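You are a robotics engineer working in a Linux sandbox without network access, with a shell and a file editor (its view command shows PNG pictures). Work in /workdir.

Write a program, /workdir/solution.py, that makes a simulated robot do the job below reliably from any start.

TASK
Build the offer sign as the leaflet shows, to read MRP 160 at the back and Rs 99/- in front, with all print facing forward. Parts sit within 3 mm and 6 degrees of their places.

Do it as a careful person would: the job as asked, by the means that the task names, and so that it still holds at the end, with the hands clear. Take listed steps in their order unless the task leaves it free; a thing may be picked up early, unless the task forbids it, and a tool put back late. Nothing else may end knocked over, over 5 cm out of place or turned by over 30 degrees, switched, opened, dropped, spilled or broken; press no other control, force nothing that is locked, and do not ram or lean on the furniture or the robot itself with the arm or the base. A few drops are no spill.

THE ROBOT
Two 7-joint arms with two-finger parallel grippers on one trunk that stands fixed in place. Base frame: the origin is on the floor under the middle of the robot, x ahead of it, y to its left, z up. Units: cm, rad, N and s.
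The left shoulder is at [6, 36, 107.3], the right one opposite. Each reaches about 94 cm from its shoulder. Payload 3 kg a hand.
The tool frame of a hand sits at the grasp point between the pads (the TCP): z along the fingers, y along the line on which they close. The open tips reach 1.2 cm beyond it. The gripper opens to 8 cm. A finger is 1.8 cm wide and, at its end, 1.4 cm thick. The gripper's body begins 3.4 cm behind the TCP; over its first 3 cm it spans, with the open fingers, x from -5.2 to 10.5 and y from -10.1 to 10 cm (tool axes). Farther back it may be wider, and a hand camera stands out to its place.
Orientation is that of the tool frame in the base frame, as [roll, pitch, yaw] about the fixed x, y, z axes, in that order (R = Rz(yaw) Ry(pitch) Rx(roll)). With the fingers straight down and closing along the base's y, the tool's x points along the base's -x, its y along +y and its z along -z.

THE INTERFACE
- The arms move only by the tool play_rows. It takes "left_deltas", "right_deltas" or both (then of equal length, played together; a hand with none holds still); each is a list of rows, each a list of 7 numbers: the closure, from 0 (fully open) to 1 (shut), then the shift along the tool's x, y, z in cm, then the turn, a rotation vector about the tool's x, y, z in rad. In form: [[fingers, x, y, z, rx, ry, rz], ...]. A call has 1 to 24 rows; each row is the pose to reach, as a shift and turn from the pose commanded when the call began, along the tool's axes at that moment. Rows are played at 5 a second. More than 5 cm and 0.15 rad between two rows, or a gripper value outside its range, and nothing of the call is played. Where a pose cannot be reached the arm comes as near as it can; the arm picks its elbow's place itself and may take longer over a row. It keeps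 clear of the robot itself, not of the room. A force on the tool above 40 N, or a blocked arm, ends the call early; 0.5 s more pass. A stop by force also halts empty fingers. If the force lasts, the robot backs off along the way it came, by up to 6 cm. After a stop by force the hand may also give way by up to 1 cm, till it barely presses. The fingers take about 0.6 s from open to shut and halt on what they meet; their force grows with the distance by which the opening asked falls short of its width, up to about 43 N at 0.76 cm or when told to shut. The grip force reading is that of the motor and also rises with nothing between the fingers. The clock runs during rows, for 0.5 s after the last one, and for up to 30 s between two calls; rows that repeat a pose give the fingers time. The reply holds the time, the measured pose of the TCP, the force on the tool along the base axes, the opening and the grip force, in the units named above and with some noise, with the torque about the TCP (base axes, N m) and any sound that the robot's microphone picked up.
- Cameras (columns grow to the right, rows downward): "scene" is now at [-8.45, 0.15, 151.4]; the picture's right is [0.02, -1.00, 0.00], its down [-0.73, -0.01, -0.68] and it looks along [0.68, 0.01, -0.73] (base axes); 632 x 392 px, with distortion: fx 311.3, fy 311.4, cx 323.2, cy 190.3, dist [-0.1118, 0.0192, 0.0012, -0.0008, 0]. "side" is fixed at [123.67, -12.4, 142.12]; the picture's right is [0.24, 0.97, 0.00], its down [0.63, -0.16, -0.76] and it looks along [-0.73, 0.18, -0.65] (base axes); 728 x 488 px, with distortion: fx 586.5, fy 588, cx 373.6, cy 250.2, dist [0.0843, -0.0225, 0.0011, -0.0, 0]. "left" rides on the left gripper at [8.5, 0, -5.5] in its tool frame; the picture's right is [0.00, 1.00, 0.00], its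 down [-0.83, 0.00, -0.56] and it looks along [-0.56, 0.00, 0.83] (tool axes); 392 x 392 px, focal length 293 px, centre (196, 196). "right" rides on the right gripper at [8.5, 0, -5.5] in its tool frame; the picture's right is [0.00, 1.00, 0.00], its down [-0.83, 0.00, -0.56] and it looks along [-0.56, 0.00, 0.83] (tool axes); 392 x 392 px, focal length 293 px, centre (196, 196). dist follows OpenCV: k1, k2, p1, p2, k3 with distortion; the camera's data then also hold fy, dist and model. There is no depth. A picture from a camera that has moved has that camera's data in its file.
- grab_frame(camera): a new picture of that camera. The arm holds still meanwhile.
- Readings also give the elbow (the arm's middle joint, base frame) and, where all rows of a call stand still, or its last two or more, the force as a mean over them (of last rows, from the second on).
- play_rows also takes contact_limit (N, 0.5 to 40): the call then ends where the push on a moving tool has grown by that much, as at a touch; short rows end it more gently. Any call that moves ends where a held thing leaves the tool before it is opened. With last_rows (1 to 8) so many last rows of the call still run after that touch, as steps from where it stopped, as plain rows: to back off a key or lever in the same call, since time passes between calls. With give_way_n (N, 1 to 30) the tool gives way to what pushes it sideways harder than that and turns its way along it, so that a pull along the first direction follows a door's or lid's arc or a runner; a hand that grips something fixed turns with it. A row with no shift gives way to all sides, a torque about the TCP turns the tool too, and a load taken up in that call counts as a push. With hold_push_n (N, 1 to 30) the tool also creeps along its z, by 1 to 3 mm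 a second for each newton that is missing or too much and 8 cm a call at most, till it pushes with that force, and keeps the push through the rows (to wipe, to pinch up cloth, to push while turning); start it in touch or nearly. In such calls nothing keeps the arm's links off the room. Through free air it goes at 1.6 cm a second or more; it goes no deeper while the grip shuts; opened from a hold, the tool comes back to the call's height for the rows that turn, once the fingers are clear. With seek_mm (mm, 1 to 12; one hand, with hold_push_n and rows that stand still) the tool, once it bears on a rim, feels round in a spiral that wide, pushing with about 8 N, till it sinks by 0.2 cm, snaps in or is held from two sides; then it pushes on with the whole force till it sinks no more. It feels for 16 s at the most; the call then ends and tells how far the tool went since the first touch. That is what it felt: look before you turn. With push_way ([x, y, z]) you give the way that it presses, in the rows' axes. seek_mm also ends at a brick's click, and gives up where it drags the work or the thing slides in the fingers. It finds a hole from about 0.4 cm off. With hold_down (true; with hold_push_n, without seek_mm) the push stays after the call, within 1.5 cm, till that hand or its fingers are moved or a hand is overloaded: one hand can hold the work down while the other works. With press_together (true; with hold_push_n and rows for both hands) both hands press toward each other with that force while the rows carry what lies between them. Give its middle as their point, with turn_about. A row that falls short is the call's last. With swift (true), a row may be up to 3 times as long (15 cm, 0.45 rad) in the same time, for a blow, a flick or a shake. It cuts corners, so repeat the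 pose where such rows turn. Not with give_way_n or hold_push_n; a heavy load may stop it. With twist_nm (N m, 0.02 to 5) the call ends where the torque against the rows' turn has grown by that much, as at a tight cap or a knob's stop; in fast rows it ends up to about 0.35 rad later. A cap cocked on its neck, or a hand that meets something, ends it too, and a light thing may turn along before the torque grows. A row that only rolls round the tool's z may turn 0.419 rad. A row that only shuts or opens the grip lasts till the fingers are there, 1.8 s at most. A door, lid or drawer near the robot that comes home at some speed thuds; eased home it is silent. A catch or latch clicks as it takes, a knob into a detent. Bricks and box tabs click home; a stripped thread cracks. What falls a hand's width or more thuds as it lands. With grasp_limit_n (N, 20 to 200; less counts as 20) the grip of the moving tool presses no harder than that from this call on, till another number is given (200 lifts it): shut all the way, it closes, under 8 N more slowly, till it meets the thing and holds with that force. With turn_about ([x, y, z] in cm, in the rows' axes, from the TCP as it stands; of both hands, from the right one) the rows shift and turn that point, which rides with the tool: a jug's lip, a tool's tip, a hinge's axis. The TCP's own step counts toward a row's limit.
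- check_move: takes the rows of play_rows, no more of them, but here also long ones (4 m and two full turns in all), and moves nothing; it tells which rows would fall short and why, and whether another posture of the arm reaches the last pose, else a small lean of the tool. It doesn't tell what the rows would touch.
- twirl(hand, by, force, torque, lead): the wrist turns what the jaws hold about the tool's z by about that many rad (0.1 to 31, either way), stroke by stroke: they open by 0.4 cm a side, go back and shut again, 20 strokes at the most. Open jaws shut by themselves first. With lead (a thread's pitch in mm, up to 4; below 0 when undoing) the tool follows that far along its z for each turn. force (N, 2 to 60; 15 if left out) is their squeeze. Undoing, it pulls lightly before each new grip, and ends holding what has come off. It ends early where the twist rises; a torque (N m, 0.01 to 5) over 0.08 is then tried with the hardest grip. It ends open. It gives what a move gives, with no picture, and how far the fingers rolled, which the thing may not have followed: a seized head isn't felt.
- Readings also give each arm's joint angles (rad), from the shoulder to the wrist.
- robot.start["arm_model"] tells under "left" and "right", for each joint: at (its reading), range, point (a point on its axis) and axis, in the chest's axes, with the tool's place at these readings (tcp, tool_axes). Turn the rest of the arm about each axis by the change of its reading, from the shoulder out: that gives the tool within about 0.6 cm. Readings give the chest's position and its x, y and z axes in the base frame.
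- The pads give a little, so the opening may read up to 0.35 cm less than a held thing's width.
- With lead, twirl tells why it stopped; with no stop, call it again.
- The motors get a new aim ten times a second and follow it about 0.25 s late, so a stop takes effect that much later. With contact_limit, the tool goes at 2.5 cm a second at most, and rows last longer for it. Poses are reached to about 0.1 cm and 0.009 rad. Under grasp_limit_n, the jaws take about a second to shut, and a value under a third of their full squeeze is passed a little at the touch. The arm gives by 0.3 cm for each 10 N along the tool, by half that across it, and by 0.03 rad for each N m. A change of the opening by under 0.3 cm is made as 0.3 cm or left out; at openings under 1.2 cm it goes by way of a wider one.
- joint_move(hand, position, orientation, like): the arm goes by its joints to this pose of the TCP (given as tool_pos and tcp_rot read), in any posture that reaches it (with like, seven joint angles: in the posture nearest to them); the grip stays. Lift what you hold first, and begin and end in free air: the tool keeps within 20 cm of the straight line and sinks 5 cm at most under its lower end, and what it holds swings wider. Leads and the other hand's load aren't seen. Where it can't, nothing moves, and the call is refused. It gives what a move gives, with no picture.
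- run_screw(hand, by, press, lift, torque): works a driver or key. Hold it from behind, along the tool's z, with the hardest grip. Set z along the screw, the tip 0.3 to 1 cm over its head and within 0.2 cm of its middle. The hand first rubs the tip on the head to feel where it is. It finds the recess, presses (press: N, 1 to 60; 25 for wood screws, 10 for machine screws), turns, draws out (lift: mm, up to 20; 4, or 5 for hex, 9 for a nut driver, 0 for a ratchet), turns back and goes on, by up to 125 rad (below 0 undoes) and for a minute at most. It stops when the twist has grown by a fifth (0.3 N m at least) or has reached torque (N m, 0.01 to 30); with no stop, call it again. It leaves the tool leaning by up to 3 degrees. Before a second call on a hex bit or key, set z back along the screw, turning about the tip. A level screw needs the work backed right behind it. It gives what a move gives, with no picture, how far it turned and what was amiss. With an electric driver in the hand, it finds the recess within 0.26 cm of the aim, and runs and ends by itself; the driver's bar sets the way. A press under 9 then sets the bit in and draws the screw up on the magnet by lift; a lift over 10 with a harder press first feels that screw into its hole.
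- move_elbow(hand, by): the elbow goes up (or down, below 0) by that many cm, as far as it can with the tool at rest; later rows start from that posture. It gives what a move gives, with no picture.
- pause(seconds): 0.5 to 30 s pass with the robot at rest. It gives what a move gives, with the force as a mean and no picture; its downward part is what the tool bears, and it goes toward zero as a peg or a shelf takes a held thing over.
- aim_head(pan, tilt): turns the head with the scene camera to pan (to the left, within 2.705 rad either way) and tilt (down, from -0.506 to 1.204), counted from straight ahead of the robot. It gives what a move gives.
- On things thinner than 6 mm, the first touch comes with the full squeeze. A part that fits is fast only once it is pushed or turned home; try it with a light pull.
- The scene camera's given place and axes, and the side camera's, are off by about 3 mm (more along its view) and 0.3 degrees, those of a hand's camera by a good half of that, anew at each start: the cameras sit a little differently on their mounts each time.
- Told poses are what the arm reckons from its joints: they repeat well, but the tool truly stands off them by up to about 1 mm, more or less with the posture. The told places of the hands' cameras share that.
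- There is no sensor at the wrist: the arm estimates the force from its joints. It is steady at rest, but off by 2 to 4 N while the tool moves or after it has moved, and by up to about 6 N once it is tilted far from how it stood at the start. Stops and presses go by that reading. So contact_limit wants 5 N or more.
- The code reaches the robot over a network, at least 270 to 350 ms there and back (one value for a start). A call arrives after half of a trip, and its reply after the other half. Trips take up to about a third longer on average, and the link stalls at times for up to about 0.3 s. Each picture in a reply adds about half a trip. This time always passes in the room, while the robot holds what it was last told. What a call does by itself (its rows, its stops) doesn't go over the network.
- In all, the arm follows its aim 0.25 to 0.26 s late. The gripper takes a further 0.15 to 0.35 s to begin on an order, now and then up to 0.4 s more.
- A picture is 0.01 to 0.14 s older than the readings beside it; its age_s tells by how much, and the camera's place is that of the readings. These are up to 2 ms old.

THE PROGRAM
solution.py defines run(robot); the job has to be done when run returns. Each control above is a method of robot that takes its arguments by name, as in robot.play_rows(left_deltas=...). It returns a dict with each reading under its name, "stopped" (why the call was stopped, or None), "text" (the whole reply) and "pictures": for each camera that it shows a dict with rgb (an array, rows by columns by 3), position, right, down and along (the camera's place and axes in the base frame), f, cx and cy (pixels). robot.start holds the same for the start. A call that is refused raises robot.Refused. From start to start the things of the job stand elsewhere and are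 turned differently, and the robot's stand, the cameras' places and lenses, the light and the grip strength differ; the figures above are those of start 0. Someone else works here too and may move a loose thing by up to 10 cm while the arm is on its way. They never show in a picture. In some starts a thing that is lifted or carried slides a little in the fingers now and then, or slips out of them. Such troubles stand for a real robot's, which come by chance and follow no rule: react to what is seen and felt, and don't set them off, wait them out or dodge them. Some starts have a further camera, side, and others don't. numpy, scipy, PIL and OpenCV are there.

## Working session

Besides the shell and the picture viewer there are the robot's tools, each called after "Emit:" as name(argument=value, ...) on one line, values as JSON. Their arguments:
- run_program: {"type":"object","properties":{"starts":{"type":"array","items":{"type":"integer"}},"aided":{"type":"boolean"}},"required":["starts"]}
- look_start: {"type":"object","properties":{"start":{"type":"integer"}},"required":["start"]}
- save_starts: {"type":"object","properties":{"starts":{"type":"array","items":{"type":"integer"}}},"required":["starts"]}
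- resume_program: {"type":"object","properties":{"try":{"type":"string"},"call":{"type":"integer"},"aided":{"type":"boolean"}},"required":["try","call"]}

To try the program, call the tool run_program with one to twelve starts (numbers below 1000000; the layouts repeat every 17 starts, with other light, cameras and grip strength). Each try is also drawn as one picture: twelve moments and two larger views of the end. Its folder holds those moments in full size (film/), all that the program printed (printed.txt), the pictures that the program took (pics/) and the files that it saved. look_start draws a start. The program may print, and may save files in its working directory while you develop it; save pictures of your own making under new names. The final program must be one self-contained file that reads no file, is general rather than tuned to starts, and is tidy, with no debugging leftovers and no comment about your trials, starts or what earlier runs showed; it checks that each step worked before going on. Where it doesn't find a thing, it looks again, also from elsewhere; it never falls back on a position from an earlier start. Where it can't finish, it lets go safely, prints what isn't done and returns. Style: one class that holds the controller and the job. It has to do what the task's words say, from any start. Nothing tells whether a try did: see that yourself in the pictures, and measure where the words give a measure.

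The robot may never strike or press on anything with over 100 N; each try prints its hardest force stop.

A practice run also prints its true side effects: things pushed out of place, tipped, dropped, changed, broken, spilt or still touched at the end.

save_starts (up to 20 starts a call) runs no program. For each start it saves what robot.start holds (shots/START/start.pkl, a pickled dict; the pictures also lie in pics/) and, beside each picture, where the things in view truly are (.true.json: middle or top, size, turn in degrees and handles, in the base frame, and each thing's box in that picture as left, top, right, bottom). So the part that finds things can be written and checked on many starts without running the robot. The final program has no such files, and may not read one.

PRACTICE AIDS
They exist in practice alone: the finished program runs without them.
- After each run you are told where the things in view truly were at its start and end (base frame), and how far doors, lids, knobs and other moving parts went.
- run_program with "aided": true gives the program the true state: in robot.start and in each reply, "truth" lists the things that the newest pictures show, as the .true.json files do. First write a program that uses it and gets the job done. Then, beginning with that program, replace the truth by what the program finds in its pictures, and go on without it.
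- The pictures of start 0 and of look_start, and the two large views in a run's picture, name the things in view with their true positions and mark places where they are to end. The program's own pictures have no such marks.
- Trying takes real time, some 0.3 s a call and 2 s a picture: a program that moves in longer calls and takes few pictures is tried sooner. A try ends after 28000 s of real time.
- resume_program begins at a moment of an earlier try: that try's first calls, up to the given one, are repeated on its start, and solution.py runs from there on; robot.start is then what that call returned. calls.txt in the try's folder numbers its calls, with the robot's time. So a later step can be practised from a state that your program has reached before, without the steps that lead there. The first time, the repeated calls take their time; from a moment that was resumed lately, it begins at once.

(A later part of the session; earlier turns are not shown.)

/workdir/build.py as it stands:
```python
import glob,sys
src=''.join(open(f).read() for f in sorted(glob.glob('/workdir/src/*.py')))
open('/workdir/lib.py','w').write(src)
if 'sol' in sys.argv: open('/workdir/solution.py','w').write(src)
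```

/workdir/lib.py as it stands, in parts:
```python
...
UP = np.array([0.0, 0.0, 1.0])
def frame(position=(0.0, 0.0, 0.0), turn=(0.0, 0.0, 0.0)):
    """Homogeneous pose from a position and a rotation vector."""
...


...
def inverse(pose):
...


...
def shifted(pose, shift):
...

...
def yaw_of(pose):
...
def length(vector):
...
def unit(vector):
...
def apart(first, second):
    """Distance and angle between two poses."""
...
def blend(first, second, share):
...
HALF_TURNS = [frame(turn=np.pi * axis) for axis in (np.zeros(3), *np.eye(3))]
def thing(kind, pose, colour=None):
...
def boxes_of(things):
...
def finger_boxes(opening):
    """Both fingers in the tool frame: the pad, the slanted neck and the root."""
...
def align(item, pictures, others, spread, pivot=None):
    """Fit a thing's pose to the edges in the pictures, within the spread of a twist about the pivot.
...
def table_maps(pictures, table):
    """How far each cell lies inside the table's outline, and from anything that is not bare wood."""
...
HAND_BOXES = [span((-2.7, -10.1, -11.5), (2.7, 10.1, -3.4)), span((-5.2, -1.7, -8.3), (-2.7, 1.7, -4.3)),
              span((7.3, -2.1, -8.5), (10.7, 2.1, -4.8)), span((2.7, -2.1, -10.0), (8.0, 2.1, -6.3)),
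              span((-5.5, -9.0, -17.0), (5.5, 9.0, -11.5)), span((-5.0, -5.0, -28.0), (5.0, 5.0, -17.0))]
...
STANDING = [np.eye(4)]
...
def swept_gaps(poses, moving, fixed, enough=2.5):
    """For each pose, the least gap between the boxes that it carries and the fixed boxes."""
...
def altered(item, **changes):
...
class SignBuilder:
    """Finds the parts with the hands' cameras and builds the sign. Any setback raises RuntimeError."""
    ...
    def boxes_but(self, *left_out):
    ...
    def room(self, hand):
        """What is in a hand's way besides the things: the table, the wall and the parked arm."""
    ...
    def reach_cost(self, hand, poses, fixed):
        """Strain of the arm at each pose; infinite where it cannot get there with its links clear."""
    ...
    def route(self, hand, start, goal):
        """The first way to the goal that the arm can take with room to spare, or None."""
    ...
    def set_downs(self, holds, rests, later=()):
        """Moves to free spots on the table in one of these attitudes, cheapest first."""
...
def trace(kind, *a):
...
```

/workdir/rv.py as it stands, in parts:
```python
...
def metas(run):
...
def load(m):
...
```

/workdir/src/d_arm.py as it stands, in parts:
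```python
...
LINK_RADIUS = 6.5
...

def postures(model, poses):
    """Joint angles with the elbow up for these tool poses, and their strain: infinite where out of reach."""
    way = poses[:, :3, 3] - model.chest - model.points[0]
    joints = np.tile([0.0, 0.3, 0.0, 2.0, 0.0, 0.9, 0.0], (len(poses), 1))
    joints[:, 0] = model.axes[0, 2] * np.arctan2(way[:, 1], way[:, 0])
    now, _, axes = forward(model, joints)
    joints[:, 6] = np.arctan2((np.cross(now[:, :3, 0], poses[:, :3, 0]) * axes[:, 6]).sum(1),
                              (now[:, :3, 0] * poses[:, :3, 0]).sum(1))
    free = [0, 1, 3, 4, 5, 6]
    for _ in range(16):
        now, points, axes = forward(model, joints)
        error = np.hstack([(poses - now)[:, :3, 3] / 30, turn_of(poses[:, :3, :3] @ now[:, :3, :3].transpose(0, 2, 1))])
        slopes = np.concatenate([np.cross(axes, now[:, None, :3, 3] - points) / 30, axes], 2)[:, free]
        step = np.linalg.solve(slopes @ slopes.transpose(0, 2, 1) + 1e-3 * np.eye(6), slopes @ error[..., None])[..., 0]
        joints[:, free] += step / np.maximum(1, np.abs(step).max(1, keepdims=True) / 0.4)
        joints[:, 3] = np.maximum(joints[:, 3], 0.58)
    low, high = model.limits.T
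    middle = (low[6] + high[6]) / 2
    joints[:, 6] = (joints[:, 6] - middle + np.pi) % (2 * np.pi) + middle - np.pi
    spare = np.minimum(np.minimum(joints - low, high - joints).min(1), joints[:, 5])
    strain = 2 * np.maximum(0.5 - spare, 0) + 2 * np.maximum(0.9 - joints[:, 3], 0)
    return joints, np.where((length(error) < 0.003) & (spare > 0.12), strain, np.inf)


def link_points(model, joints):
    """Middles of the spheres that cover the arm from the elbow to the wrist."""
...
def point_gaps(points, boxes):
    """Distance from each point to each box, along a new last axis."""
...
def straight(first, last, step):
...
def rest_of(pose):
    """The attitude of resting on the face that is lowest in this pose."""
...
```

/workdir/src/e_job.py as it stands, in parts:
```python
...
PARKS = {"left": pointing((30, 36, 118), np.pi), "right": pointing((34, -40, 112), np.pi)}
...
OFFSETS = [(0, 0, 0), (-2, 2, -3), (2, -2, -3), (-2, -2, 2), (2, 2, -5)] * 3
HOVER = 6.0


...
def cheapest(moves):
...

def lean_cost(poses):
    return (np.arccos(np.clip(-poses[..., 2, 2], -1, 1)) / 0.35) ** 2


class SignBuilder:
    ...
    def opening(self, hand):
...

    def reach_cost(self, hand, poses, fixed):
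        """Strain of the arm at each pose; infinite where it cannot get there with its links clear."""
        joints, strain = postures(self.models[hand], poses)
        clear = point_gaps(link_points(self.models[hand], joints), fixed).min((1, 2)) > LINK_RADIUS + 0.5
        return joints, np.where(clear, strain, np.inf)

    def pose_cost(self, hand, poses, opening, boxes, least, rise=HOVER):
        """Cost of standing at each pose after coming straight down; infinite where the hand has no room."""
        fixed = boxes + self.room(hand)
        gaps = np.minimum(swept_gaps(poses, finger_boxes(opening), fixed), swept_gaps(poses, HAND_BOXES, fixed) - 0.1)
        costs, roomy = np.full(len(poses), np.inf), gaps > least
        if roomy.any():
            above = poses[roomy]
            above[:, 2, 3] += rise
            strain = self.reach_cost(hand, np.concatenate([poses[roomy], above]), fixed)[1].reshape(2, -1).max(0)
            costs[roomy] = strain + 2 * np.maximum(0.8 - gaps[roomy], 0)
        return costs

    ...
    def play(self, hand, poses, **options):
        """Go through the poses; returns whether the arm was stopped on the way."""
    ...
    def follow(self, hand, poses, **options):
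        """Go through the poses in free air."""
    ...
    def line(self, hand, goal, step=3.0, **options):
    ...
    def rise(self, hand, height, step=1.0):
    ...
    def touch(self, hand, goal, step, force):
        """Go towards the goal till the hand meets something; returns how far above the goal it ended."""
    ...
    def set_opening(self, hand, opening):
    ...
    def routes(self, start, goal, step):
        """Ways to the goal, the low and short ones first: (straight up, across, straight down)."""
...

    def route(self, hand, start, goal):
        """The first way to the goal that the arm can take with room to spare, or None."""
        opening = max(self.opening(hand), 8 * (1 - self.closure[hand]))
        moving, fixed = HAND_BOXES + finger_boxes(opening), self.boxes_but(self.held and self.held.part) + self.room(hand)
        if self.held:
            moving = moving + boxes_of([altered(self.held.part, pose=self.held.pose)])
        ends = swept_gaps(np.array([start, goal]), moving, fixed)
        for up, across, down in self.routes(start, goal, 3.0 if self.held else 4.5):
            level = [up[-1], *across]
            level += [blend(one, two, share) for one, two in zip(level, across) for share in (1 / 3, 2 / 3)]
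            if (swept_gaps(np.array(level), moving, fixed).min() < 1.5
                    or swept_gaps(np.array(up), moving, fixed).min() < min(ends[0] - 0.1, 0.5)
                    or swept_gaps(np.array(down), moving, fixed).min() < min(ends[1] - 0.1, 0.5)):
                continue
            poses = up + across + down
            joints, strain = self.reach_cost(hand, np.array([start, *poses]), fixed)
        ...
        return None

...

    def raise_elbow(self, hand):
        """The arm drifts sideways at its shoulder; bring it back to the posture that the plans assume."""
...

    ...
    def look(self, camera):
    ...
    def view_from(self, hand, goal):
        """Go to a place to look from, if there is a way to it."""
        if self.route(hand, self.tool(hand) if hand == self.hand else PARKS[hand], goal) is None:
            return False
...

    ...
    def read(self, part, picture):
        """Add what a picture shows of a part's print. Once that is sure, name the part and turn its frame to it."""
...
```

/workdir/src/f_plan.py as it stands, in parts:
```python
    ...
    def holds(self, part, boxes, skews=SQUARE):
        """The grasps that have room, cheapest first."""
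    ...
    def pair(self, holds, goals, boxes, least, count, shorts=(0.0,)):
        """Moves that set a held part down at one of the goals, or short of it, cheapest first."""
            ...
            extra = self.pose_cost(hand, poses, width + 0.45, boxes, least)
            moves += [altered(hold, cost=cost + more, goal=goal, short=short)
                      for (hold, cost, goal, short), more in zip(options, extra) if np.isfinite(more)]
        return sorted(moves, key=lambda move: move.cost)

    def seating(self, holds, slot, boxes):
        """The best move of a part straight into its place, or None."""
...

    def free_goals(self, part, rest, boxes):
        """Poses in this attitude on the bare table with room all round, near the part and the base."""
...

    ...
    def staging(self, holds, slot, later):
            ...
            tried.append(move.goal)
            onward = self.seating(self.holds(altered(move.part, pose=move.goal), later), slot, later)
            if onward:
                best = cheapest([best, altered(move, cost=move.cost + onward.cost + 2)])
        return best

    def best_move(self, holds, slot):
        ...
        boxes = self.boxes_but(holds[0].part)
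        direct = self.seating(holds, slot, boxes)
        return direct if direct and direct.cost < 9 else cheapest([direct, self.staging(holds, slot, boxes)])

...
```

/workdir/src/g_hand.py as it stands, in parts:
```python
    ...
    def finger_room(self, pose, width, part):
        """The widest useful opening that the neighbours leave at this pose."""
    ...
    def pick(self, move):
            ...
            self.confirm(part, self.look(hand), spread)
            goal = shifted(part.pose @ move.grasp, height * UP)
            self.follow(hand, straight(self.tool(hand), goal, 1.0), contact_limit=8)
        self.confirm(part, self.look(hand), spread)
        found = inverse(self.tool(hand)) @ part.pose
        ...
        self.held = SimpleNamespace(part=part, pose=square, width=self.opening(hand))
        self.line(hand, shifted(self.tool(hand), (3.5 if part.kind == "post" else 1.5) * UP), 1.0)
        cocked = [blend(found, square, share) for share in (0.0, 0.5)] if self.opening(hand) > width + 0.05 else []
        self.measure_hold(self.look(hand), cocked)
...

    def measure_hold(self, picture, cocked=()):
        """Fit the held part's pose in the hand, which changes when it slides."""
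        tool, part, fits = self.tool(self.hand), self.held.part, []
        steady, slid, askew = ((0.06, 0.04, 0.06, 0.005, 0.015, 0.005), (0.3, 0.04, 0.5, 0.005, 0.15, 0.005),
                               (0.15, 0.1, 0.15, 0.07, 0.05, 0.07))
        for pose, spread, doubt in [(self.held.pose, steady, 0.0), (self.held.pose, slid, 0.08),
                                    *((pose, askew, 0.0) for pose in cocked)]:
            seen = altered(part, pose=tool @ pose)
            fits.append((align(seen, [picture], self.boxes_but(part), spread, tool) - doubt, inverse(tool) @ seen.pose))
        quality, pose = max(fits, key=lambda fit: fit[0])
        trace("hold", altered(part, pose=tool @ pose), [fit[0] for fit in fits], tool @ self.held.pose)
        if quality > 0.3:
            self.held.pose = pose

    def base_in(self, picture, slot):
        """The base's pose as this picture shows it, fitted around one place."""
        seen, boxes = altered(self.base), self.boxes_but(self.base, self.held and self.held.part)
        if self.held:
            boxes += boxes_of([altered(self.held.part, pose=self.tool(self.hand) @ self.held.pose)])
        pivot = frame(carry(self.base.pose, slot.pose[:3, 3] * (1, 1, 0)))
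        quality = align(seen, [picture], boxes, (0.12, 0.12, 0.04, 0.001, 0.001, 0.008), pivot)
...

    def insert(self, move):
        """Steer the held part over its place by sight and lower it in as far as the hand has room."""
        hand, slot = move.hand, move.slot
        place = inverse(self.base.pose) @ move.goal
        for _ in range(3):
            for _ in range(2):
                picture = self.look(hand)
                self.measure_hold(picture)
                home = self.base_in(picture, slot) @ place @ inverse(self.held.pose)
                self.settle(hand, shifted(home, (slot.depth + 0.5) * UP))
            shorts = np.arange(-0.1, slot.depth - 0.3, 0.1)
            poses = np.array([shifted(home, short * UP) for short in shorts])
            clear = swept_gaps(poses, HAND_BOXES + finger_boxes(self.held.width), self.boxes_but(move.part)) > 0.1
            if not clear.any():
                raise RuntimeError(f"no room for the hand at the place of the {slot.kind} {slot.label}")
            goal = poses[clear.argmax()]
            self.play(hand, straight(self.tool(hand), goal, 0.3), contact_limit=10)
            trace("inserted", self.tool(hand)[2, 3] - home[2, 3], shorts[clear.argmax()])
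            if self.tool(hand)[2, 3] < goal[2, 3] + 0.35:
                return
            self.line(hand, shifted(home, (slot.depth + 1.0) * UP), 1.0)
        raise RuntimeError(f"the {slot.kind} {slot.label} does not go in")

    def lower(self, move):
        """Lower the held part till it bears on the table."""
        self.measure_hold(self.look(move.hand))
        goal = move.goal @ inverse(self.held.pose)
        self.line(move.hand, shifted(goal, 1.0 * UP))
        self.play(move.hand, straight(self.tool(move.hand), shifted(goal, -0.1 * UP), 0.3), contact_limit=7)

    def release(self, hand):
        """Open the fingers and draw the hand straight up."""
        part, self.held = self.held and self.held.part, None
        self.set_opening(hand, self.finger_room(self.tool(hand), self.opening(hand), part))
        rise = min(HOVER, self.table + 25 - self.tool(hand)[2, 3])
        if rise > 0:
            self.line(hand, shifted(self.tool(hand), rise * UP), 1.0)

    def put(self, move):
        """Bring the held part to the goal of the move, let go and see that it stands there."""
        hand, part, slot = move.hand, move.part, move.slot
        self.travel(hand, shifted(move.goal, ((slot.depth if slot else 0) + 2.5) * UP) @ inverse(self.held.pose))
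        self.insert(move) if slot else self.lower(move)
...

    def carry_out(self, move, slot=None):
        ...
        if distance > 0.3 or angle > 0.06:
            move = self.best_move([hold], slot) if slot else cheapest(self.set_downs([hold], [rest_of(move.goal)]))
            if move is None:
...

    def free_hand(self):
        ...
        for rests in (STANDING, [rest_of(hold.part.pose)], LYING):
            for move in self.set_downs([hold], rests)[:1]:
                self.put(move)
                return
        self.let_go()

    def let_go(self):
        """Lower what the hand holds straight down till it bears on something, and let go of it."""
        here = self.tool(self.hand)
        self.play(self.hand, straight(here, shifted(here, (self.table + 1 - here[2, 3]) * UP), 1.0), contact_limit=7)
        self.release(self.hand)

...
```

View /workdir/runs/013_start9/film.png

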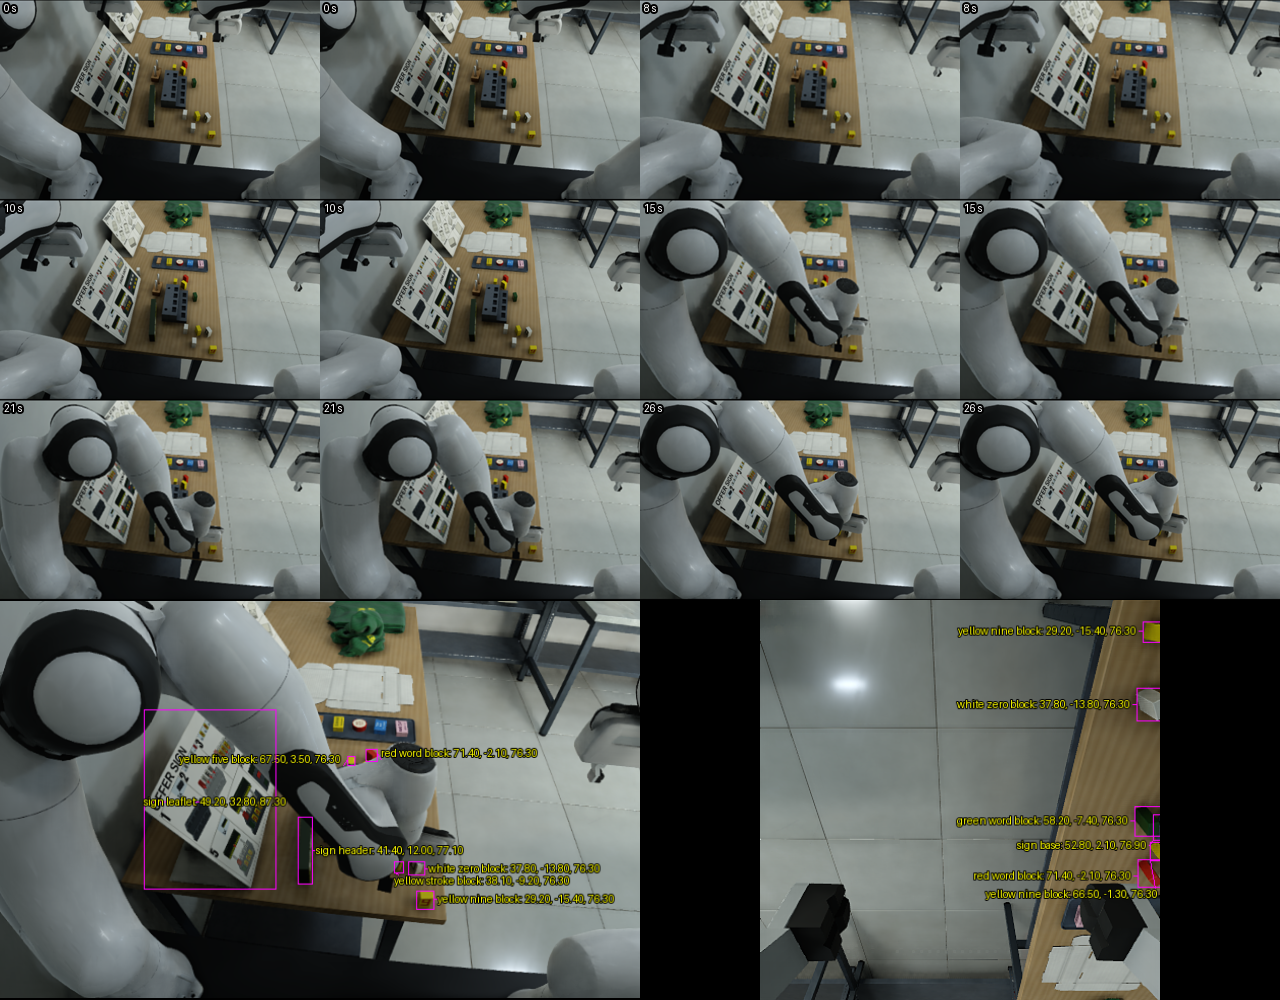

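Emit:
run_program(starts=[26], aided=true)

```text
start 26: the program ran to its end; ended at 169 s after 98 calls; force stops 0; side effects: sign block1 is still touched; picture: runs/014_start26/film.png
truly, at the start (base frame, cm): sign base middle [52.8, 2.1, 76.9], turned 0.0 degrees; red word block middle [71.4, -2.1, 76.3], turned 44.0 degrees; white one block middle [31.7, -7.3, 76.3], turned -179.0 degrees; white six block middle [74.4, 26.0, 76.3], turned 6.0 degrees; white zero block middle [37.8, -13.8, 76.3], turned -148.0 degrees; green word block middle [58.2, -7.4, 76.3], turned -165.0 degrees; yellow nine block middle [66.5, -1.3, 76.3], turned 50.0 degrees; yellow nine block middle [29.2, -15.4, 76.3], turned -86.0 degrees; yellow stroke block middle [38.1, -9.2, 76.3], turned 22.0 degrees; sign post middle [60.4, 13.0, 79.3], turned -95.0 degrees; sign post middle [65.2, 12.6, 79.3], turned -95.0 degrees; sign header middle [41.4, 12.0, 77.1], turned 6.0 degrees; sign leaflet middle [49.2, 32.8, 87.3], turned 2.0 degrees; post holder middle [62.8, 12.8, 75.5], turned 85.0 degrees; yellow five block middle [67.5, 3.5, 76.3], turned -2.0 degrees; soap middle [87.0, -11.0, 75.3], turned 3.0 degrees
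truly, at the end (base frame, cm): sign base middle [52.7, 2.1, 76.9], turned 0.0 degrees; red word block middle [71.4, -2.1, 76.3], turned 44.0 degrees; white one block middle [50.6, 2.7, 82.6], turned 0.0 degrees; white six block middle [74.4, 26.0, 76.3], turned 6.0 degrees; white zero block middle [37.8, -13.8, 76.3], turned -148.0 degrees; green word block middle [58.2, -7.4, 76.3], turned -165.0 degrees; yellow nine block middle [66.5, -1.3, 76.3], turned 50.0 degrees; yellow nine block middle [29.2, -15.4, 76.3], turned -86.0 degrees; yellow stroke block middle [38.1, -9.2, 76.3], turned 22.0 degrees; sign post middle [60.4, 13.0, 79.3], turned -95.0 degrees; sign post middle [65.2, 12.6, 79.3], turned -95.0 degrees; sign header middle [41.4, 12.0, 77.1], turned 6.0 degrees; white eight block middle [38.2, -3.5, 76.3], turned -4.0 degrees; post holder middle [62.8, 12.8, 75.5], turned 85.0 degrees; yellow five block middle [67.5, 3.5, 76.3], turned -2.0 degrees; sign leaflet middle [49.2, 32.8, 87.3], turned 2.0 degrees
t: 24.9
left_tool_pos: [31.66, -7.34, 77.75]
left_tcp_rot: [-3.142, 0.001, 0.022]
left_wrist_force: [-0.2, -1.9, -0.3]
left_mean force: [-0.12, -1.91, -0.26]
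left_wrist_torque: [0.39, -0.11, 0.22]
left_opening: 1.8
left_grasp_force: 44.2
left_joint angles: [0.634, 0.49, 0.34, 2.337, -0.443, 0.372, -1.766]
left_elbow: [21.91, 20.9, 131.49]
right_tool_pos: [34.04, -39.95, 111.99]
right_tcp_rot: [-3.142, 0.0, 3.141]
right_wrist_force: [0.7, -0.1, 1.5]
right_mean force: [0.69, -0.17, 1.45]
right_wrist_torque: [0.26, 0.2, 0.07]
right_opening: 8.01
right_grasp_force: 0.0
right_joint angles: [0.045, -0.916, -0.147, 2.702, -0.119, 1.353, -0.017]
right_elbow: [-14.01, -38.1, 133.0]
left joints allow a turn about the tool's z of: [2.269, -4.887]
chest position: [-0.02, -0.02, 107.3]
chest axes: [[1.0, 0.0, 0.0], [0.0, 1.0, 0.0], [0.0, 0.0, 1.0]]
head pan, tilt: [0.122, 0.852]
t: 167.4
left_tool_pos: [50.55, 2.62, 84.02]
left_tcp_rot: [-3.131, 0.0, 3.14]
left_wrist_force: [0.3, -0.4, -1.8]
left_wrist_torque: [0.32, -0.01, -0.31]
left_opening: 1.8
left_grasp_force: 44.1
left_joint angles: [0.716, 0.398, -0.07, 2.201, 0.07, 0.538, 0.588]
left_elbow: [21.3, 23.41, 133.2]
right_tool_pos: [34.04, -39.95, 111.99]
right_tcp_rot: [-3.142, 0.0, 3.141]
right_wrist_force: [0.6, 0.6, -1.5]
right_wrist_torque: [0.13, 0.16, 0.04]
right_opening: 8.01
right_grasp_force: 0.0
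right_joint angles: [0.045, -0.916, -0.147, 2.702, -0.119, 1.353, -0.017]
right_elbow: [-14.01, -38.1, 133.0]
left joints allow a turn about the tool's z of: [4.887, -2.094]
chest position: [-0.02, -0.02, 107.3]
chest axes: [[1.0, 0.0, 0.0], [0.0, 1.0, 0.0], [0.0, 0.0, 1.0]]
head pan, tilt: [0.122, 0.852]
```

```bash
cd /workdir && grep -E 'X|hold' runs/014_start26/log.txt | grep -v ' \. ' | cut -c1-330
```

```text
  20.5 X grip 1.8 43.8
  21.6 X grip 1.8 44.3
  22.7 X grip 1.8 43.5
  23.8 X grip 1.8 44.0
  24.9 X grip 1.8 44.2
  36.6 X (0, -0.15) {'contact_limit': 12} -> [0.03 -0.17 1.01] [0 -0 -1] True
  41.0 X (0, -0.1) {'contact_limit': 12} -> [0.02 -0.16 0.99] [0 -0 1] True
  45.4 X (0, -0.05) {'contact_limit': 12} -> [-0.04 -0.05 0.94] [1 -2 -0] True
  49.8 X (0, 0) {'contact_limit': 12} -> [0.04 0.04 1.03] [1 -1 0] True
  54.0 X (0, 0.05) {'contact_limit': 12} -> [-0.04 0.02 0.89] [1 -1 1] True
  58.4 X (0, 0.1) {'contact_limit': 12} -> [0.02 0.09 1.00] [-0 -1 1] True
  62.8 X (0, 0.15) {'contact_limit': 12} -> [-0.00 0.10 0.98] [0 -1 0] True
  67.2 X (-0.15, 0) {'contact_limit': 12} -> [-0.14 0.01 -0.01] [2 -2 4] False
  72.0 X (-0.1, 0) {'contact_limit': 12} -> [-0.11 -0.00 -0.04] [-2 -3 2] False
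  76.8 X (-0.05, 0) {'contact_limit': 12} -> [-0.05 0.04 0.90] [-0 -0 -0] True
  81.1 X (0.05, 0) {'contact_limit': 12} -> [0.05 -0.00 1.02] [-1 -1 -0] True
  85.3 X (0.1, 0) {'contact_limit': 12} -> [0.10 0.01 1.06] [-0 -1 -0] True
  89.6 X (0.15, 0) {'contact_limit': 12} -> [0.13 -0.01 1.09] [-1 -2 0] True
  94.2 X (0, -0.15) {'contact_limit': 25} -> [0.07 -0.14 1.01] [-2 -1 2] True
  98.9 X (0, 0.15) {'contact_limit': 25} -> [-0.02 0.07 0.95] [-2 -1 1] True
 103.4 X (0.15, 0) {'contact_limit': 25} -> [0.17 0.05 1.12] [-1 -1 2] True
 107.8 X (-0.15, 0) {'contact_limit': 25} -> [-0.13 0.03 -0.02] [-0 0 3] False
 112.6 X (0, -0.15) {'contact_limit': 20, 'give_way_n': 2} -> [-0.02 -0.17 0.98] [-0 0 -1] True
 117.3 X (0, 0.15) {'contact_limit': 20, 'give_way_n': 2} -> [0.07 0.05 1.02] [-1 0 2] True
 121.8 X (0.15, 0) {'contact_limit': 20, 'give_way_n': 2} -> [-0.03 -0.01 0.92] [-3 0 -0] True
 126.5 X (-0.15, 0) {'contact_limit': 20, 'give_way_n': 2} -> [-0.09 -0.03 -0.02] [-0 -0 1] False
 134.8 X (0, -0.15) {'hold_push_n': 10, 'seek_mm': 3} -> [-0.03 -0.05 -0.04] [0 -0 -1] stopped in row 3 (left hand): it sank and bears again, or is held from two sides; the commanded pose is now the measured one
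 144.3 X (0, 0.25) {'hold_push_n': 10, 'seek_mm': 3} -> [-0.14 0.01 -0.05] [2 -0 1] stopped in row 3 (left hand): it sank and bears again, or is held from two sides; the commanded pose is now the measured one
 153.9 X (0.15, 0.15) {'hold_push_n': 10, 'seek_mm': 3} -> [-0.12 0.04 -0.04] [0 -1 1] stopped in row 3 (left hand): it sank and bears again, or is held from two sides; the commanded pose is now the measured one
 165.7 X (-0.25, 0) {'hold_push_n': 10, 'seek_mm': 3} -> [-0.11 0.04 -0.04] [0 -2 1] stopped in row 3 (left hand): it sank and bears again, or is held from two sides; the commanded pose is now the measured one
 167.4   hold 1 q[0.87 0.88] moved [-0.10 -0.00 0.23][0.0 0.4 -0.0] err [-0.19 -0.10 0.20] yaw -0.1 tilt 0.8/1
```

```bash
cd /workdir && cat >> rv.py <<'E'
def builder(run,k,start):
    M=metas(run); m=M[k]; st=pickle.load(open(f'shots/{start%17}/start.pkl','rb')); B=SignBuilder(SimpleNamespace(start=st)); B.state=dict(st); B.table=74.0
    B.inside,B.bare=table_maps([load(x) for x in M[:12]],74.0)
    for kd,c,l,T in m['things']:
        t=thing(kd,T,c); t.label=l
        if kd in('base','leaflet','holder'): setattr(B,kd,t)
        else: B.parts.append(t)
    for s in B.slots:
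        for p in B.parts:
            if length((B.base.pose@s.pose)[:3,3]-p.pose[:3,3])<.4: s.part=p
    B.hand=m['camera']; B.aims[B.hand]=m['tool']
    return B,m
E
cat > t8.py <<'E'
from rv import *
B,m=builder('010',-1,9); h=B.hand
p=[p for p in B.parts if p.label=='Rs'][0]; B.held=SimpleNamespace(part=p,pose=m['held'][2],width=2.8); B.state[h+'_opening']=2.72; B.closure[h]=1
start=shifted(m['tool'],(0,0,.5)); start[:3,3]=[46.09,-1.74,81.02]
hold=SimpleNamespace(part=p,hand=h,grasp=inverse(B.held.pose),width=2.8,slot=None,cost=0.)
mv=B.set_downs([hold],STANDING); print(len(mv))
moving=HAND_BOXES+finger_boxes(2.72)+boxes_of([altered(p,pose=B.held.pose)]); fixed=B.boxes_but(p)+B.room(h)
print(swept_gaps(np.array([shifted(start,z*UP) for z in np.arange(0,8,.5)]),moving,fixed))
for x in mv[:5]:
    g=shifted(x.goal,2.5*UP)@hold.grasp; print(x.cost,g[:3,3],np.degrees(yaw_of(g)),B.route(h,start,g) is not None, B.reach_cost(h,np.array([start,g]),fixed))
E
python t8.py
```

```text
251
[0.98 1.48 1.75 1.75 2.13 2.13 2.13 2.13 2.13 2.14 2.5  2.5  2.5  2.5  2.5  2.5 ]
0.07258760882773325 [ 56.72 -11.93  80.51] 150.03115490930034 False (array([[0.71, 0.4 , 0.  , 2.33, 0.2 , 0.35, 2.1 ],
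       [0.43, 0.5 , 0.  , 2.12, 0.14, 0.58, 0.84]]), array([inf,  0.]))
0.07258760882773325 [ 56.72 -12.07  80.51] -179.96884509069966 False (array([[0.71, 0.4 , 0.  , 2.33, 0.2 , 0.35, 2.1 ],
       [0.44, 0.51, 0.  , 2.1 , 0.07, 0.62, 0.38]]), array([inf,  0.]))
0.07258760882773325 [ 56.8  -12.2   80.51] -149.9688450906997 False (array([[ 0.71,  0.4 ,  0.  ,  2.33,  0.2 ,  0.35,  2.1 ],
       [ 0.44,  0.51,  0.  ,  2.1 , -0.02,  0.63, -0.07]]), array([inf,  0.]))
0.07258760882773325 [ 56.93 -12.28  80.51] -119.96884509069966 False (array([[ 0.71,  0.4 ,  0.  ,  2.33,  0.2 ,  0.35,  2.1 ],
       [ 0.44,  0.51,  0.  ,  2.11, -0.1 ,  0.61, -0.52]]), array([inf,  0.]))
0.07258760882773325 [ 57.07 -12.28  80.51] -89.96884509069967 False (array([[ 0.71,  0.4 ,  0.  ,  2.33,  0.2 ,  0.35,  2.1 ],
       [ 0.44,  0.5 ,  0.  ,  2.13, -0.16,  0.56, -0.99]]), array([inf,  0.]))
```

```bash
cd /workdir && python - <<'E'
s=open('src/d_arm.py').read()
s=s.replace('''def postures(model, poses):
    """Joint angles with the elbow up for these tool poses, and their strain: infinite where out of reach."""''','''def postures(model, poses, margin=0.18):
    """Joint angles with the elbow up for these tool poses, and their strain: infinite where out of reach."""''')
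s=s.replace('''        joints[:, 3] = np.maximum(joints[:, 3], 0.58)''','''        joints[:, 3] = np.maximum(joints[:, 3], 0.52 + margin / 3)''')
s=s.replace('''    strain = 2 * np.maximum(0.5 - spare, 0) + 2 * np.maximum(0.9 - joints[:, 3], 0)
    return joints, np.where((length(error) < 0.003) & (spare > 0.12), strain, np.inf)''','''    strain = 4 * np.maximum(0.5 - spare, 0) + 2 * np.maximum(0.9 - joints[:, 3], 0)
    return joints, np.where((length(error) < 0.003) & (spare > margin), strain, np.inf)''')
open('src/d_arm.py','w').write(s)

s=open('src/e_job.py').read()
s=s.replace('''    def reach_cost(self, hand, poses, fixed):''','''    def reach_cost(self, hand, poses, fixed, margin):''').replace('''postures(self.models[hand], poses)
        clear = point_gaps(link_points(self.models[hand], joints), fixed).min((1, 2)) > LINK_RADIUS + 0.5''','''postures(self.models[hand], poses, margin)
        clear = point_gaps(link_points(self.models[hand], joints), fixed).min((1, 2)) > LINK_RADIUS + 3 * margin''')
s=s.replace('''            strain = self.reach_cost(hand, np.concatenate([poses[roomy], above]), fixed)[1].reshape(2, -1).max(0)
            costs[roomy] = strain + 2''','''            strain = self.reach_cost(hand, np.concatenate([poses[roomy], above]), fixed, 0.18)[1]
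            costs[roomy] = strain.reshape(2, -1).max(0) + 2''')
a=s.index('    def route(self'); b=s.index('    def raise_elbow')
s=s[:a]+'''    def route(self, hand, start, goal, opening, held=None):
        """The first way to the goal that the arm can take with room to spare, or None."""
        moving, fixed = HAND_BOXES + finger_boxes(opening), self.boxes_but(held and held.part) + self.room(hand)
        if held:
            moving = moving + boxes_of([altered(held.part, pose=held.pose)])
        ends = swept_gaps(np.array([start, goal]), moving, fixed)
        for up, across, down in self.routes(start, goal, 3.0 if held else 4.5):
            level = [up[-1], *across]
            level += [blend(one, two, share) for one, two in zip(level, across) for share in (1 / 3, 2 / 3)]
            if (swept_gaps(np.array(level), moving, fixed).min() < (1.1 if held else 1.5)
                    or swept_gaps(np.array(up), moving, fixed).min() < min(ends[0] - 0.15, 0.3)
                    or swept_gaps(np.array(down), moving, fixed).min() < min(ends[1] - 0.15, 0.3)):
                continue
            poses = up + across + down
            joints, strain = self.reach_cost(hand, np.array([start, *poses]), fixed, 0.0)
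            if np.isfinite(strain[len(up) + 2:]).all() and np.abs(np.diff(joints, axis=0)).max() < 0.7:
                return [pose for pose, before in zip(poses, [start] + poses) if max(apart(pose, before)) > 1e-6] or [goal]
        return None

    def way_to(self, hand, goal, opening):
        """The route of a hand from where it stands, or will stand once it is its turn."""
        start = self.aims[hand] if hand == self.hand else PARKS[hand]
        return self.route(hand, start, goal, max(opening, self.opening(hand)), self.held)

    def travel(self, hand, goal, opening=None):
        """Bring a hand to a pose, clear of everything, with the other arm parked."""
        if self.hand not in (None, hand):
            self.travel(self.hand, PARKS[self.hand])
        self.hand = hand
        self.raise_elbow(hand)
        poses = self.way_to(hand, goal, opening or 0.0)
        if poses is None:
            raise RuntimeError(f"no clear way for the {hand} arm")
        if opening:
            self.closure[hand] = float(1 - opening / 8)
        self.follow(hand, poses)

'''+s[b:]
s=s.replace('''        if self.route(hand, self.tool(hand) if hand == self.hand else PARKS[hand], goal) is None:''','''        if self.way_to(hand, goal, 8.0) is None:''')
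s=s.replace('''HOVER = 6.0
''','''HOVER = 6.0
''')
open('src/e_job.py','w').write(s)

s=open('src/f_plan.py').read()
a=s.index('    def seating('); b=s.index('    def free_goals')
s=s[:a]+'''    def seatings(self, holds, slot, boxes):
        """Moves of a part straight into its place, cheapest first."""
        home = self.base.pose @ slot.pose
        if slot.kind == "post":
            goals = [home @ frame(turn=yaw * UP) for yaw in np.radians(np.arange(0, 360, 15))]
            moves = [move for turn in HALF_TURNS[:2]
                     for move in self.pair(holds, [goal @ turn for goal in goals], boxes, 0.1, 12)]
        else:
            moves = self.pair(holds, [home], boxes, 0.0, 40, (0.0, 0.3, 0.6) if slot.kind == "block" else (0.0,))
        return sorted((altered(move, slot=slot) for move in moves), key=lambda move: move.cost)

    def workable(self, move):
        """Whether the arm finds its way to the part, and with the part to the goal."""
        held, start = SimpleNamespace(part=move.part, pose=inverse(move.grasp)), move.part.pose @ move.grasp
        if self.held:
            start = self.aims[move.hand]
        elif not self.way_to(move.hand, shifted(start, HOVER * UP), move.width + 0.5):
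            return False
        return bool(self.route(move.hand, start, over_goal(move) @ move.grasp, move.width, held))

    def first_workable(self, moves):
        return next(filter(self.workable, moves[:4] + moves[4::len(moves) // 8 + 1]), None)

'''+s[b:]
s=s.replace('''            onward = self.seating(self.holds(altered(move.part, pose=move.goal), later), slot, later)
            if onward:
                best = cheapest([best, altered(move, cost=move.cost + onward.cost + 2)])
''','''            for onward in self.seatings(self.holds(altered(move.part, pose=move.goal), later), slot, later)[:1]:
                whole = altered(move, cost=move.cost + onward.cost + 2)
                if cheapest([best, whole]) is whole and self.workable(whole):
                    best = whole
''')
s=s.replace('direct = self.seating(holds, slot, boxes)','direct = self.first_workable(self.seatings(holds, slot, boxes))')
s=s.replace('altered(hold, cost=cost + more, goal=goal, short=short)','altered(hold, cost=cost + more, goal=goal)').replace('for (hold, cost, goal, short), more in','for (hold, cost, goal, _), more in')
open('src/f_plan.py','w').write(s)

s=open('src/e_job.py').read()
s=s.replace('''def lean_cost(poses):''','''def over_goal(move):
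    """Where a part is brought before it is lowered."""
    return shifted(move.goal, ((move.slot.depth if move.slot else 0.0) + 2.2) * UP)


def lean_cost(poses):''')
open('src/e_job.py','w').write(s)

s=open('src/g_hand.py').read()
s=s.replace('''            goal = shifted(part.pose @ move.grasp, height * UP)
            self.follow(hand, straight(self.tool(hand), goal, 1.0), contact_limit=8)
''','''            self.line(hand, shifted(part.pose @ move.grasp, height * UP), 1.0, contact_limit=8)
''')
s=s.replace('''        self.line(hand, shifted(self.tool(hand), (3.5 if part.kind == "post" else 1.5) * UP), 1.0)
''','''        self.rise(hand, 3.5 if part.kind == "post" else 1.3)
''')
a=s.index('    def measure_hold'); b=s.index('    def base_in')
s=s[:a]+'''    def measure_hold(self, picture, cocked=()):
        """Fit the held part's pose in the hand, which changes when it slides."""
        tool, part, others = self.tool(self.hand), self.held.part, self.boxes_but(self.held.part)

        def fit(pose, spread, doubt):
            seen = altered(part, pose=tool @ pose)
            return align(seen, [picture], others, spread, tool) - doubt, inverse(tool) @ seen.pose

        fits = [fit(self.held.pose, (0.06, 0.04, 0.06, 0.005, 0.015, 0.005), 0.0)]
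        fits += [fit(pose, (0.15, 0.1, 0.15, 0.07, 0.05, 0.07), 0.0) for pose in cocked]
        if max(quality for quality, _ in fits) < 0.9:
            down = unit(-tool[2, :3] * (1, 0, 1))
            fits += [fit(shifted(self.held.pose, slide * down), (0.2, 0.04, 0.3, 0.005, 0.12, 0.005), 0.08)
                     for slide in (0.0, 0.5, 1.0, 1.5)]
        quality, pose = max(fits, key=lambda fit: fit[0])
        trace("hold", altered(part, pose=tool @ pose), [fit[0] for fit in fits], tool @ self.held.pose)
        if quality > 0.3:
            self.held.pose = pose

'''+s[b:]
a=s.index('    def insert('); b=s.index('    def put(')
s=s[:a]+'''    def insert(self, move):
        """Steer the held part over its place by sight and lower it in as far as the hand has room."""
        hand, slot = move.hand, move.slot
        place = inverse(self.base.pose) @ move.goal
        for _ in range(3):
            for _ in range(2):
                picture = self.look(hand)
                self.measure_hold(picture)
                home = self.base_in(picture, slot) @ place @ inverse(self.held.pose)
                self.line(hand, shifted(home, (slot.depth + 0.5) * UP), 1.0, contact_limit=10)
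            shorts = np.arange(-0.1, slot.depth - 0.3, 0.1)
            poses = np.array([shifted(move.goal, short * UP) for short in shorts]) @ inverse(self.held.pose)
            clear = swept_gaps(poses, HAND_BOXES + finger_boxes(self.held.width), self.boxes_but(move.part)) > 0.1
            if not clear.any():
                raise RuntimeError(f"no room for the hand at the place of the {slot.kind} {slot.label}")
            goal = shifted(home, shorts[clear.argmax()] * UP)
            if self.touch(hand, goal, 0.3, 10) > 0.3:
                trace("blocked", self.tool(hand)[:3, 3] - home[:3, 3])
                self.play(hand, [self.aims[hand]] * 3, hold_push_n=8, seek_mm=3, push_way=(-home[2, :3]).tolist())
            trace("inserted", self.tool(hand)[:3, 3] - home[:3, 3], shorts[clear.argmax()])
            if self.tool(hand)[2, 3] < goal[2, 3] + 0.3:
                return
            self.rise(hand, home[2, 3] + slot.depth + 1.0 - self.aims[hand][2, 3])
        raise RuntimeError(f"the {slot.kind} {slot.label} does not go in")

    def lower(self, move):
        """Lower the held part till it bears on the table."""
        self.measure_hold(self.look(move.hand))
        goal = move.goal @ inverse(self.held.pose)
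        self.line(move.hand, shifted(goal, 1.0 * UP), 1.0, contact_limit=10)
        self.touch(move.hand, shifted(goal, -0.1 * UP), 0.3, 7)

    def release(self, hand):
        """Open the fingers and draw the hand straight up."""
        part, self.held = self.held and self.held.part, None
        self.set_opening(hand, self.finger_room(self.tool(hand), self.opening(hand), part))
        self.rise(hand, min(HOVER, self.table + 25 - self.tool(hand)[2, 3]))

'''+s[b:]
s=s.replace('''        self.travel(hand, shifted(move.goal, ((slot.depth if slot else 0) + 2.5) * UP) @ inverse(self.held.pose))''','''        self.travel(hand, over_goal(move) @ inverse(self.held.pose))''')
s=s.replace('''cheapest(self.set_downs([hold], [rest_of(move.goal)]))''','''self.first_workable(self.set_downs([hold], [rest_of(move.goal)]))''')
s=s.replace('''            for move in self.set_downs([hold], rests)[:1]:
                self.put(move)
                return
''','''            move = self.first_workable(self.set_downs([hold], rests))
            if move:
                self.put(move)
                return
''')
s=s.replace('''        here = self.tool(self.hand)
        self.play(self.hand, straight(here, shifted(here, (self.table + 1 - here[2, 3]) * UP), 1.0), contact_limit=7)
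''','''        here = self.aims[self.hand]
        self.touch(self.hand, shifted(here, (self.table + 1 - here[2, 3]) * UP), 1.0, 7)
''')
open('src/g_hand.py','w').write(s)
E
python build.py sol; python -c "import solution"; cat > sm.sh <<'E'
#!/bin/bash
# compact summary of a run's log
grep -E 'SETBACK|MOVE|blocked|inserted|sits|SURVEY|END' $1/log.txt | sed -E 's/ +/ /g' | cut -c1-${2:-150}
E
chmod +x sm.sh
```

```text
(no output)
```

Emit:
run_program(starts=[26,17], aided=true)

```text
start 26: the program ran to its end; ended at 497 s after 263 calls; force stops 0; side effects: none; picture: runs/015_start26/film.png
truly, at the start (base frame, cm): sign base middle [52.8, 2.1, 76.9], turned 0.0 degrees; red word block middle [71.4, -2.1, 76.3], turned 44.0 degrees; white one block middle [31.7, -7.3, 76.3], turned -179.0 degrees; white six block middle [74.4, 26.0, 76.3], turned 6.0 degrees; white zero block middle [37.8, -13.8, 76.3], turned -148.0 degrees; green word block middle [58.2, -7.4, 76.3], turned -165.0 degrees; yellow nine block middle [66.5, -1.3, 76.3], turned 50.0 degrees; yellow nine block middle [29.2, -15.4, 76.3], turned -86.0 degrees; yellow stroke block middle [38.1, -9.2, 76.3], turned 22.0 degrees; sign post middle [60.4, 13.0, 79.3], turned -95.0 degrees; sign post middle [65.2, 12.6, 79.3], turned -95.0 degrees; sign header middle [41.4, 12.0, 77.1], turned 6.0 degrees; sign leaflet middle [49.2, 32.8, 87.3], turned 2.0 degrees; post holder middle [62.8, 12.8, 75.5], turned 85.0 degrees; yellow five block middle [67.5, 3.5, 76.3], turned -2.0 degrees; soap middle [87.0, -11.0, 75.3], turned 3.0 degrees
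truly, at the end (base frame, cm): sign base middle [52.6, 2.2, 76.9], turned 0.0 degrees; red word block middle [46.0, 2.7, 80.9], turned 0.0 degrees; white one block middle [50.4, 2.7, 80.9], turned 0.0 degrees; white six block middle [54.8, 2.7, 80.9], turned 0.0 degrees; white zero block middle [59.2, 2.7, 80.9], turned -1.0 degrees; green word block middle [46.0, -2.0, 77.1], turned 0.0 degrees; yellow nine block middle [50.4, -1.9, 77.1], turned 0.0 degrees; yellow nine block middle [54.8, -1.9, 77.1], turned 0.0 degrees; yellow stroke block middle [59.2, -1.9, 77.1], turned 0.0 degrees; sign post middle [59.6, 6.5, 81.5], turned 178.0 degrees; sign post middle [45.6, 6.5, 81.5], turned 147.0 degrees; sign header middle [52.6, 6.5, 87.6], turned 0.0 degrees; sign leaflet middle [49.2, 32.8, 87.3], turned 2.0 degrees
The sign is built.

start 17: the program ran to its end; ended at 1194 s after 564 calls; force stops 1, the hardest at 40 N; side effects: none; picture: runs/015_start17/film.png
truly, at the start (base frame, cm): sign base middle [62.2, 2.1, 76.9], turned -57.0 degrees; red word block middle [83.9, -4.4, 76.3], turned -61.0 degrees; white one block middle [68.1, -12.4, 76.3], turned -22.0 degrees; white six block middle [76.9, 0.7, 76.3], turned 115.0 degrees; white zero block middle [48.1, 11.6, 76.3], turned 179.0 degrees; green word block middle [42.8, 10.4, 76.3], turned -35.0 degrees; yellow nine block middle [83.1, 3.2, 76.3], turned 120.0 degrees; yellow nine block middle [43.1, 2.1, 76.3], turned 148.0 degrees; yellow stroke block middle [69.2, 21.8, 76.3], turned 5.0 degrees; sign post middle [78.9, 15.8, 79.3], turned -110.0 degrees; sign post middle [83.4, 14.2, 79.3], turned -110.0 degrees; sign header middle [52.4, 21.6, 77.1], turned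 -5.0 degrees; sign leaflet middle [62.7, 36.5, 87.3], turned 2.0 degrees; white eight block middle [48.2, 1.5, 76.3], turned -4.0 degrees; post holder middle [81.1, 15.0, 75.5], turned 70.0 degrees; yellow five block middle [77.5, 8.5, 76.3], turned -2.0 degrees
truly, at the end (base frame, cm): sign base middle [62.2, 2.1, 76.9], turned -57.0 degrees; red word block middle [59.1, 7.9, 80.9], turned -58.0 degrees; white one block middle [61.5, 4.2, 80.9], turned -58.0 degrees; white six block middle [63.8, 0.4, 80.9], turned -57.0 degrees; white zero block middle [66.2, -3.2, 80.9], turned -57.0 degrees; green word block middle [55.2, 5.5, 77.1], turned -57.0 degrees; yellow nine block middle [60.0, -2.0, 77.1], turned -57.0 degrees; yellow nine block middle [57.6, 1.8, 77.1], turned -57.0 degrees; yellow stroke block middle [62.4, -5.7, 77.1], turned -57.0 degrees; sign post middle [67.1, 21.3, 74.6], turned 41.0 degrees; sign post middle [66.5, 17.0, 74.6], turned 46.0 degrees; sign header middle [52.3, 21.6, 77.1], turned -4.0 degrees; sign leaflet middle [62.7, 36.5, 87.3], turned 2.0 degrees
Setback: the post post does not sit in its place.
Setback: the post post does not go in.
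Setback: the post post is not where it should be.
Setback: the post post is not to be seen.
Setback: the left arm was stopped: stopped in row 3 (left hand): the arm was blocked; the commanded pose is now the measured one.
Setback: the post post is not to be seen.
Setback: the post post is not to be seen.
Setback: the left arm was stopped: stopped in row 10 (left hand): the force on the tool passed its limit at 40 N (the readings are from after the stop); the commanded pose is now the measured one.
Setback: the left arm was stopped: stopped in row 2 (left hand): the arm was blocked; the commanded pose is now the measured one.
Setback: the post post is not to be seen.
Setback: the post post is not to be seen.
Setback: the post post is not to be seen.
Setback: the post post is not to be seen.
Setback: the left arm was stopped: stopped in row 9 (left hand): the arm was blocked; the commanded pose is now the measured one.
Setback: the left arm was stopped: stopped in row 11 (left hand): the arm was blocked (forearm on something outside); the commanded pose is now the measured one.
The arm is not back at rest: the left arm was stopped: stopped in row 3 (left hand): the arm was blocked; the commanded pose is now the measured one.
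Not in place: post post, post post, header BLEACH.
```

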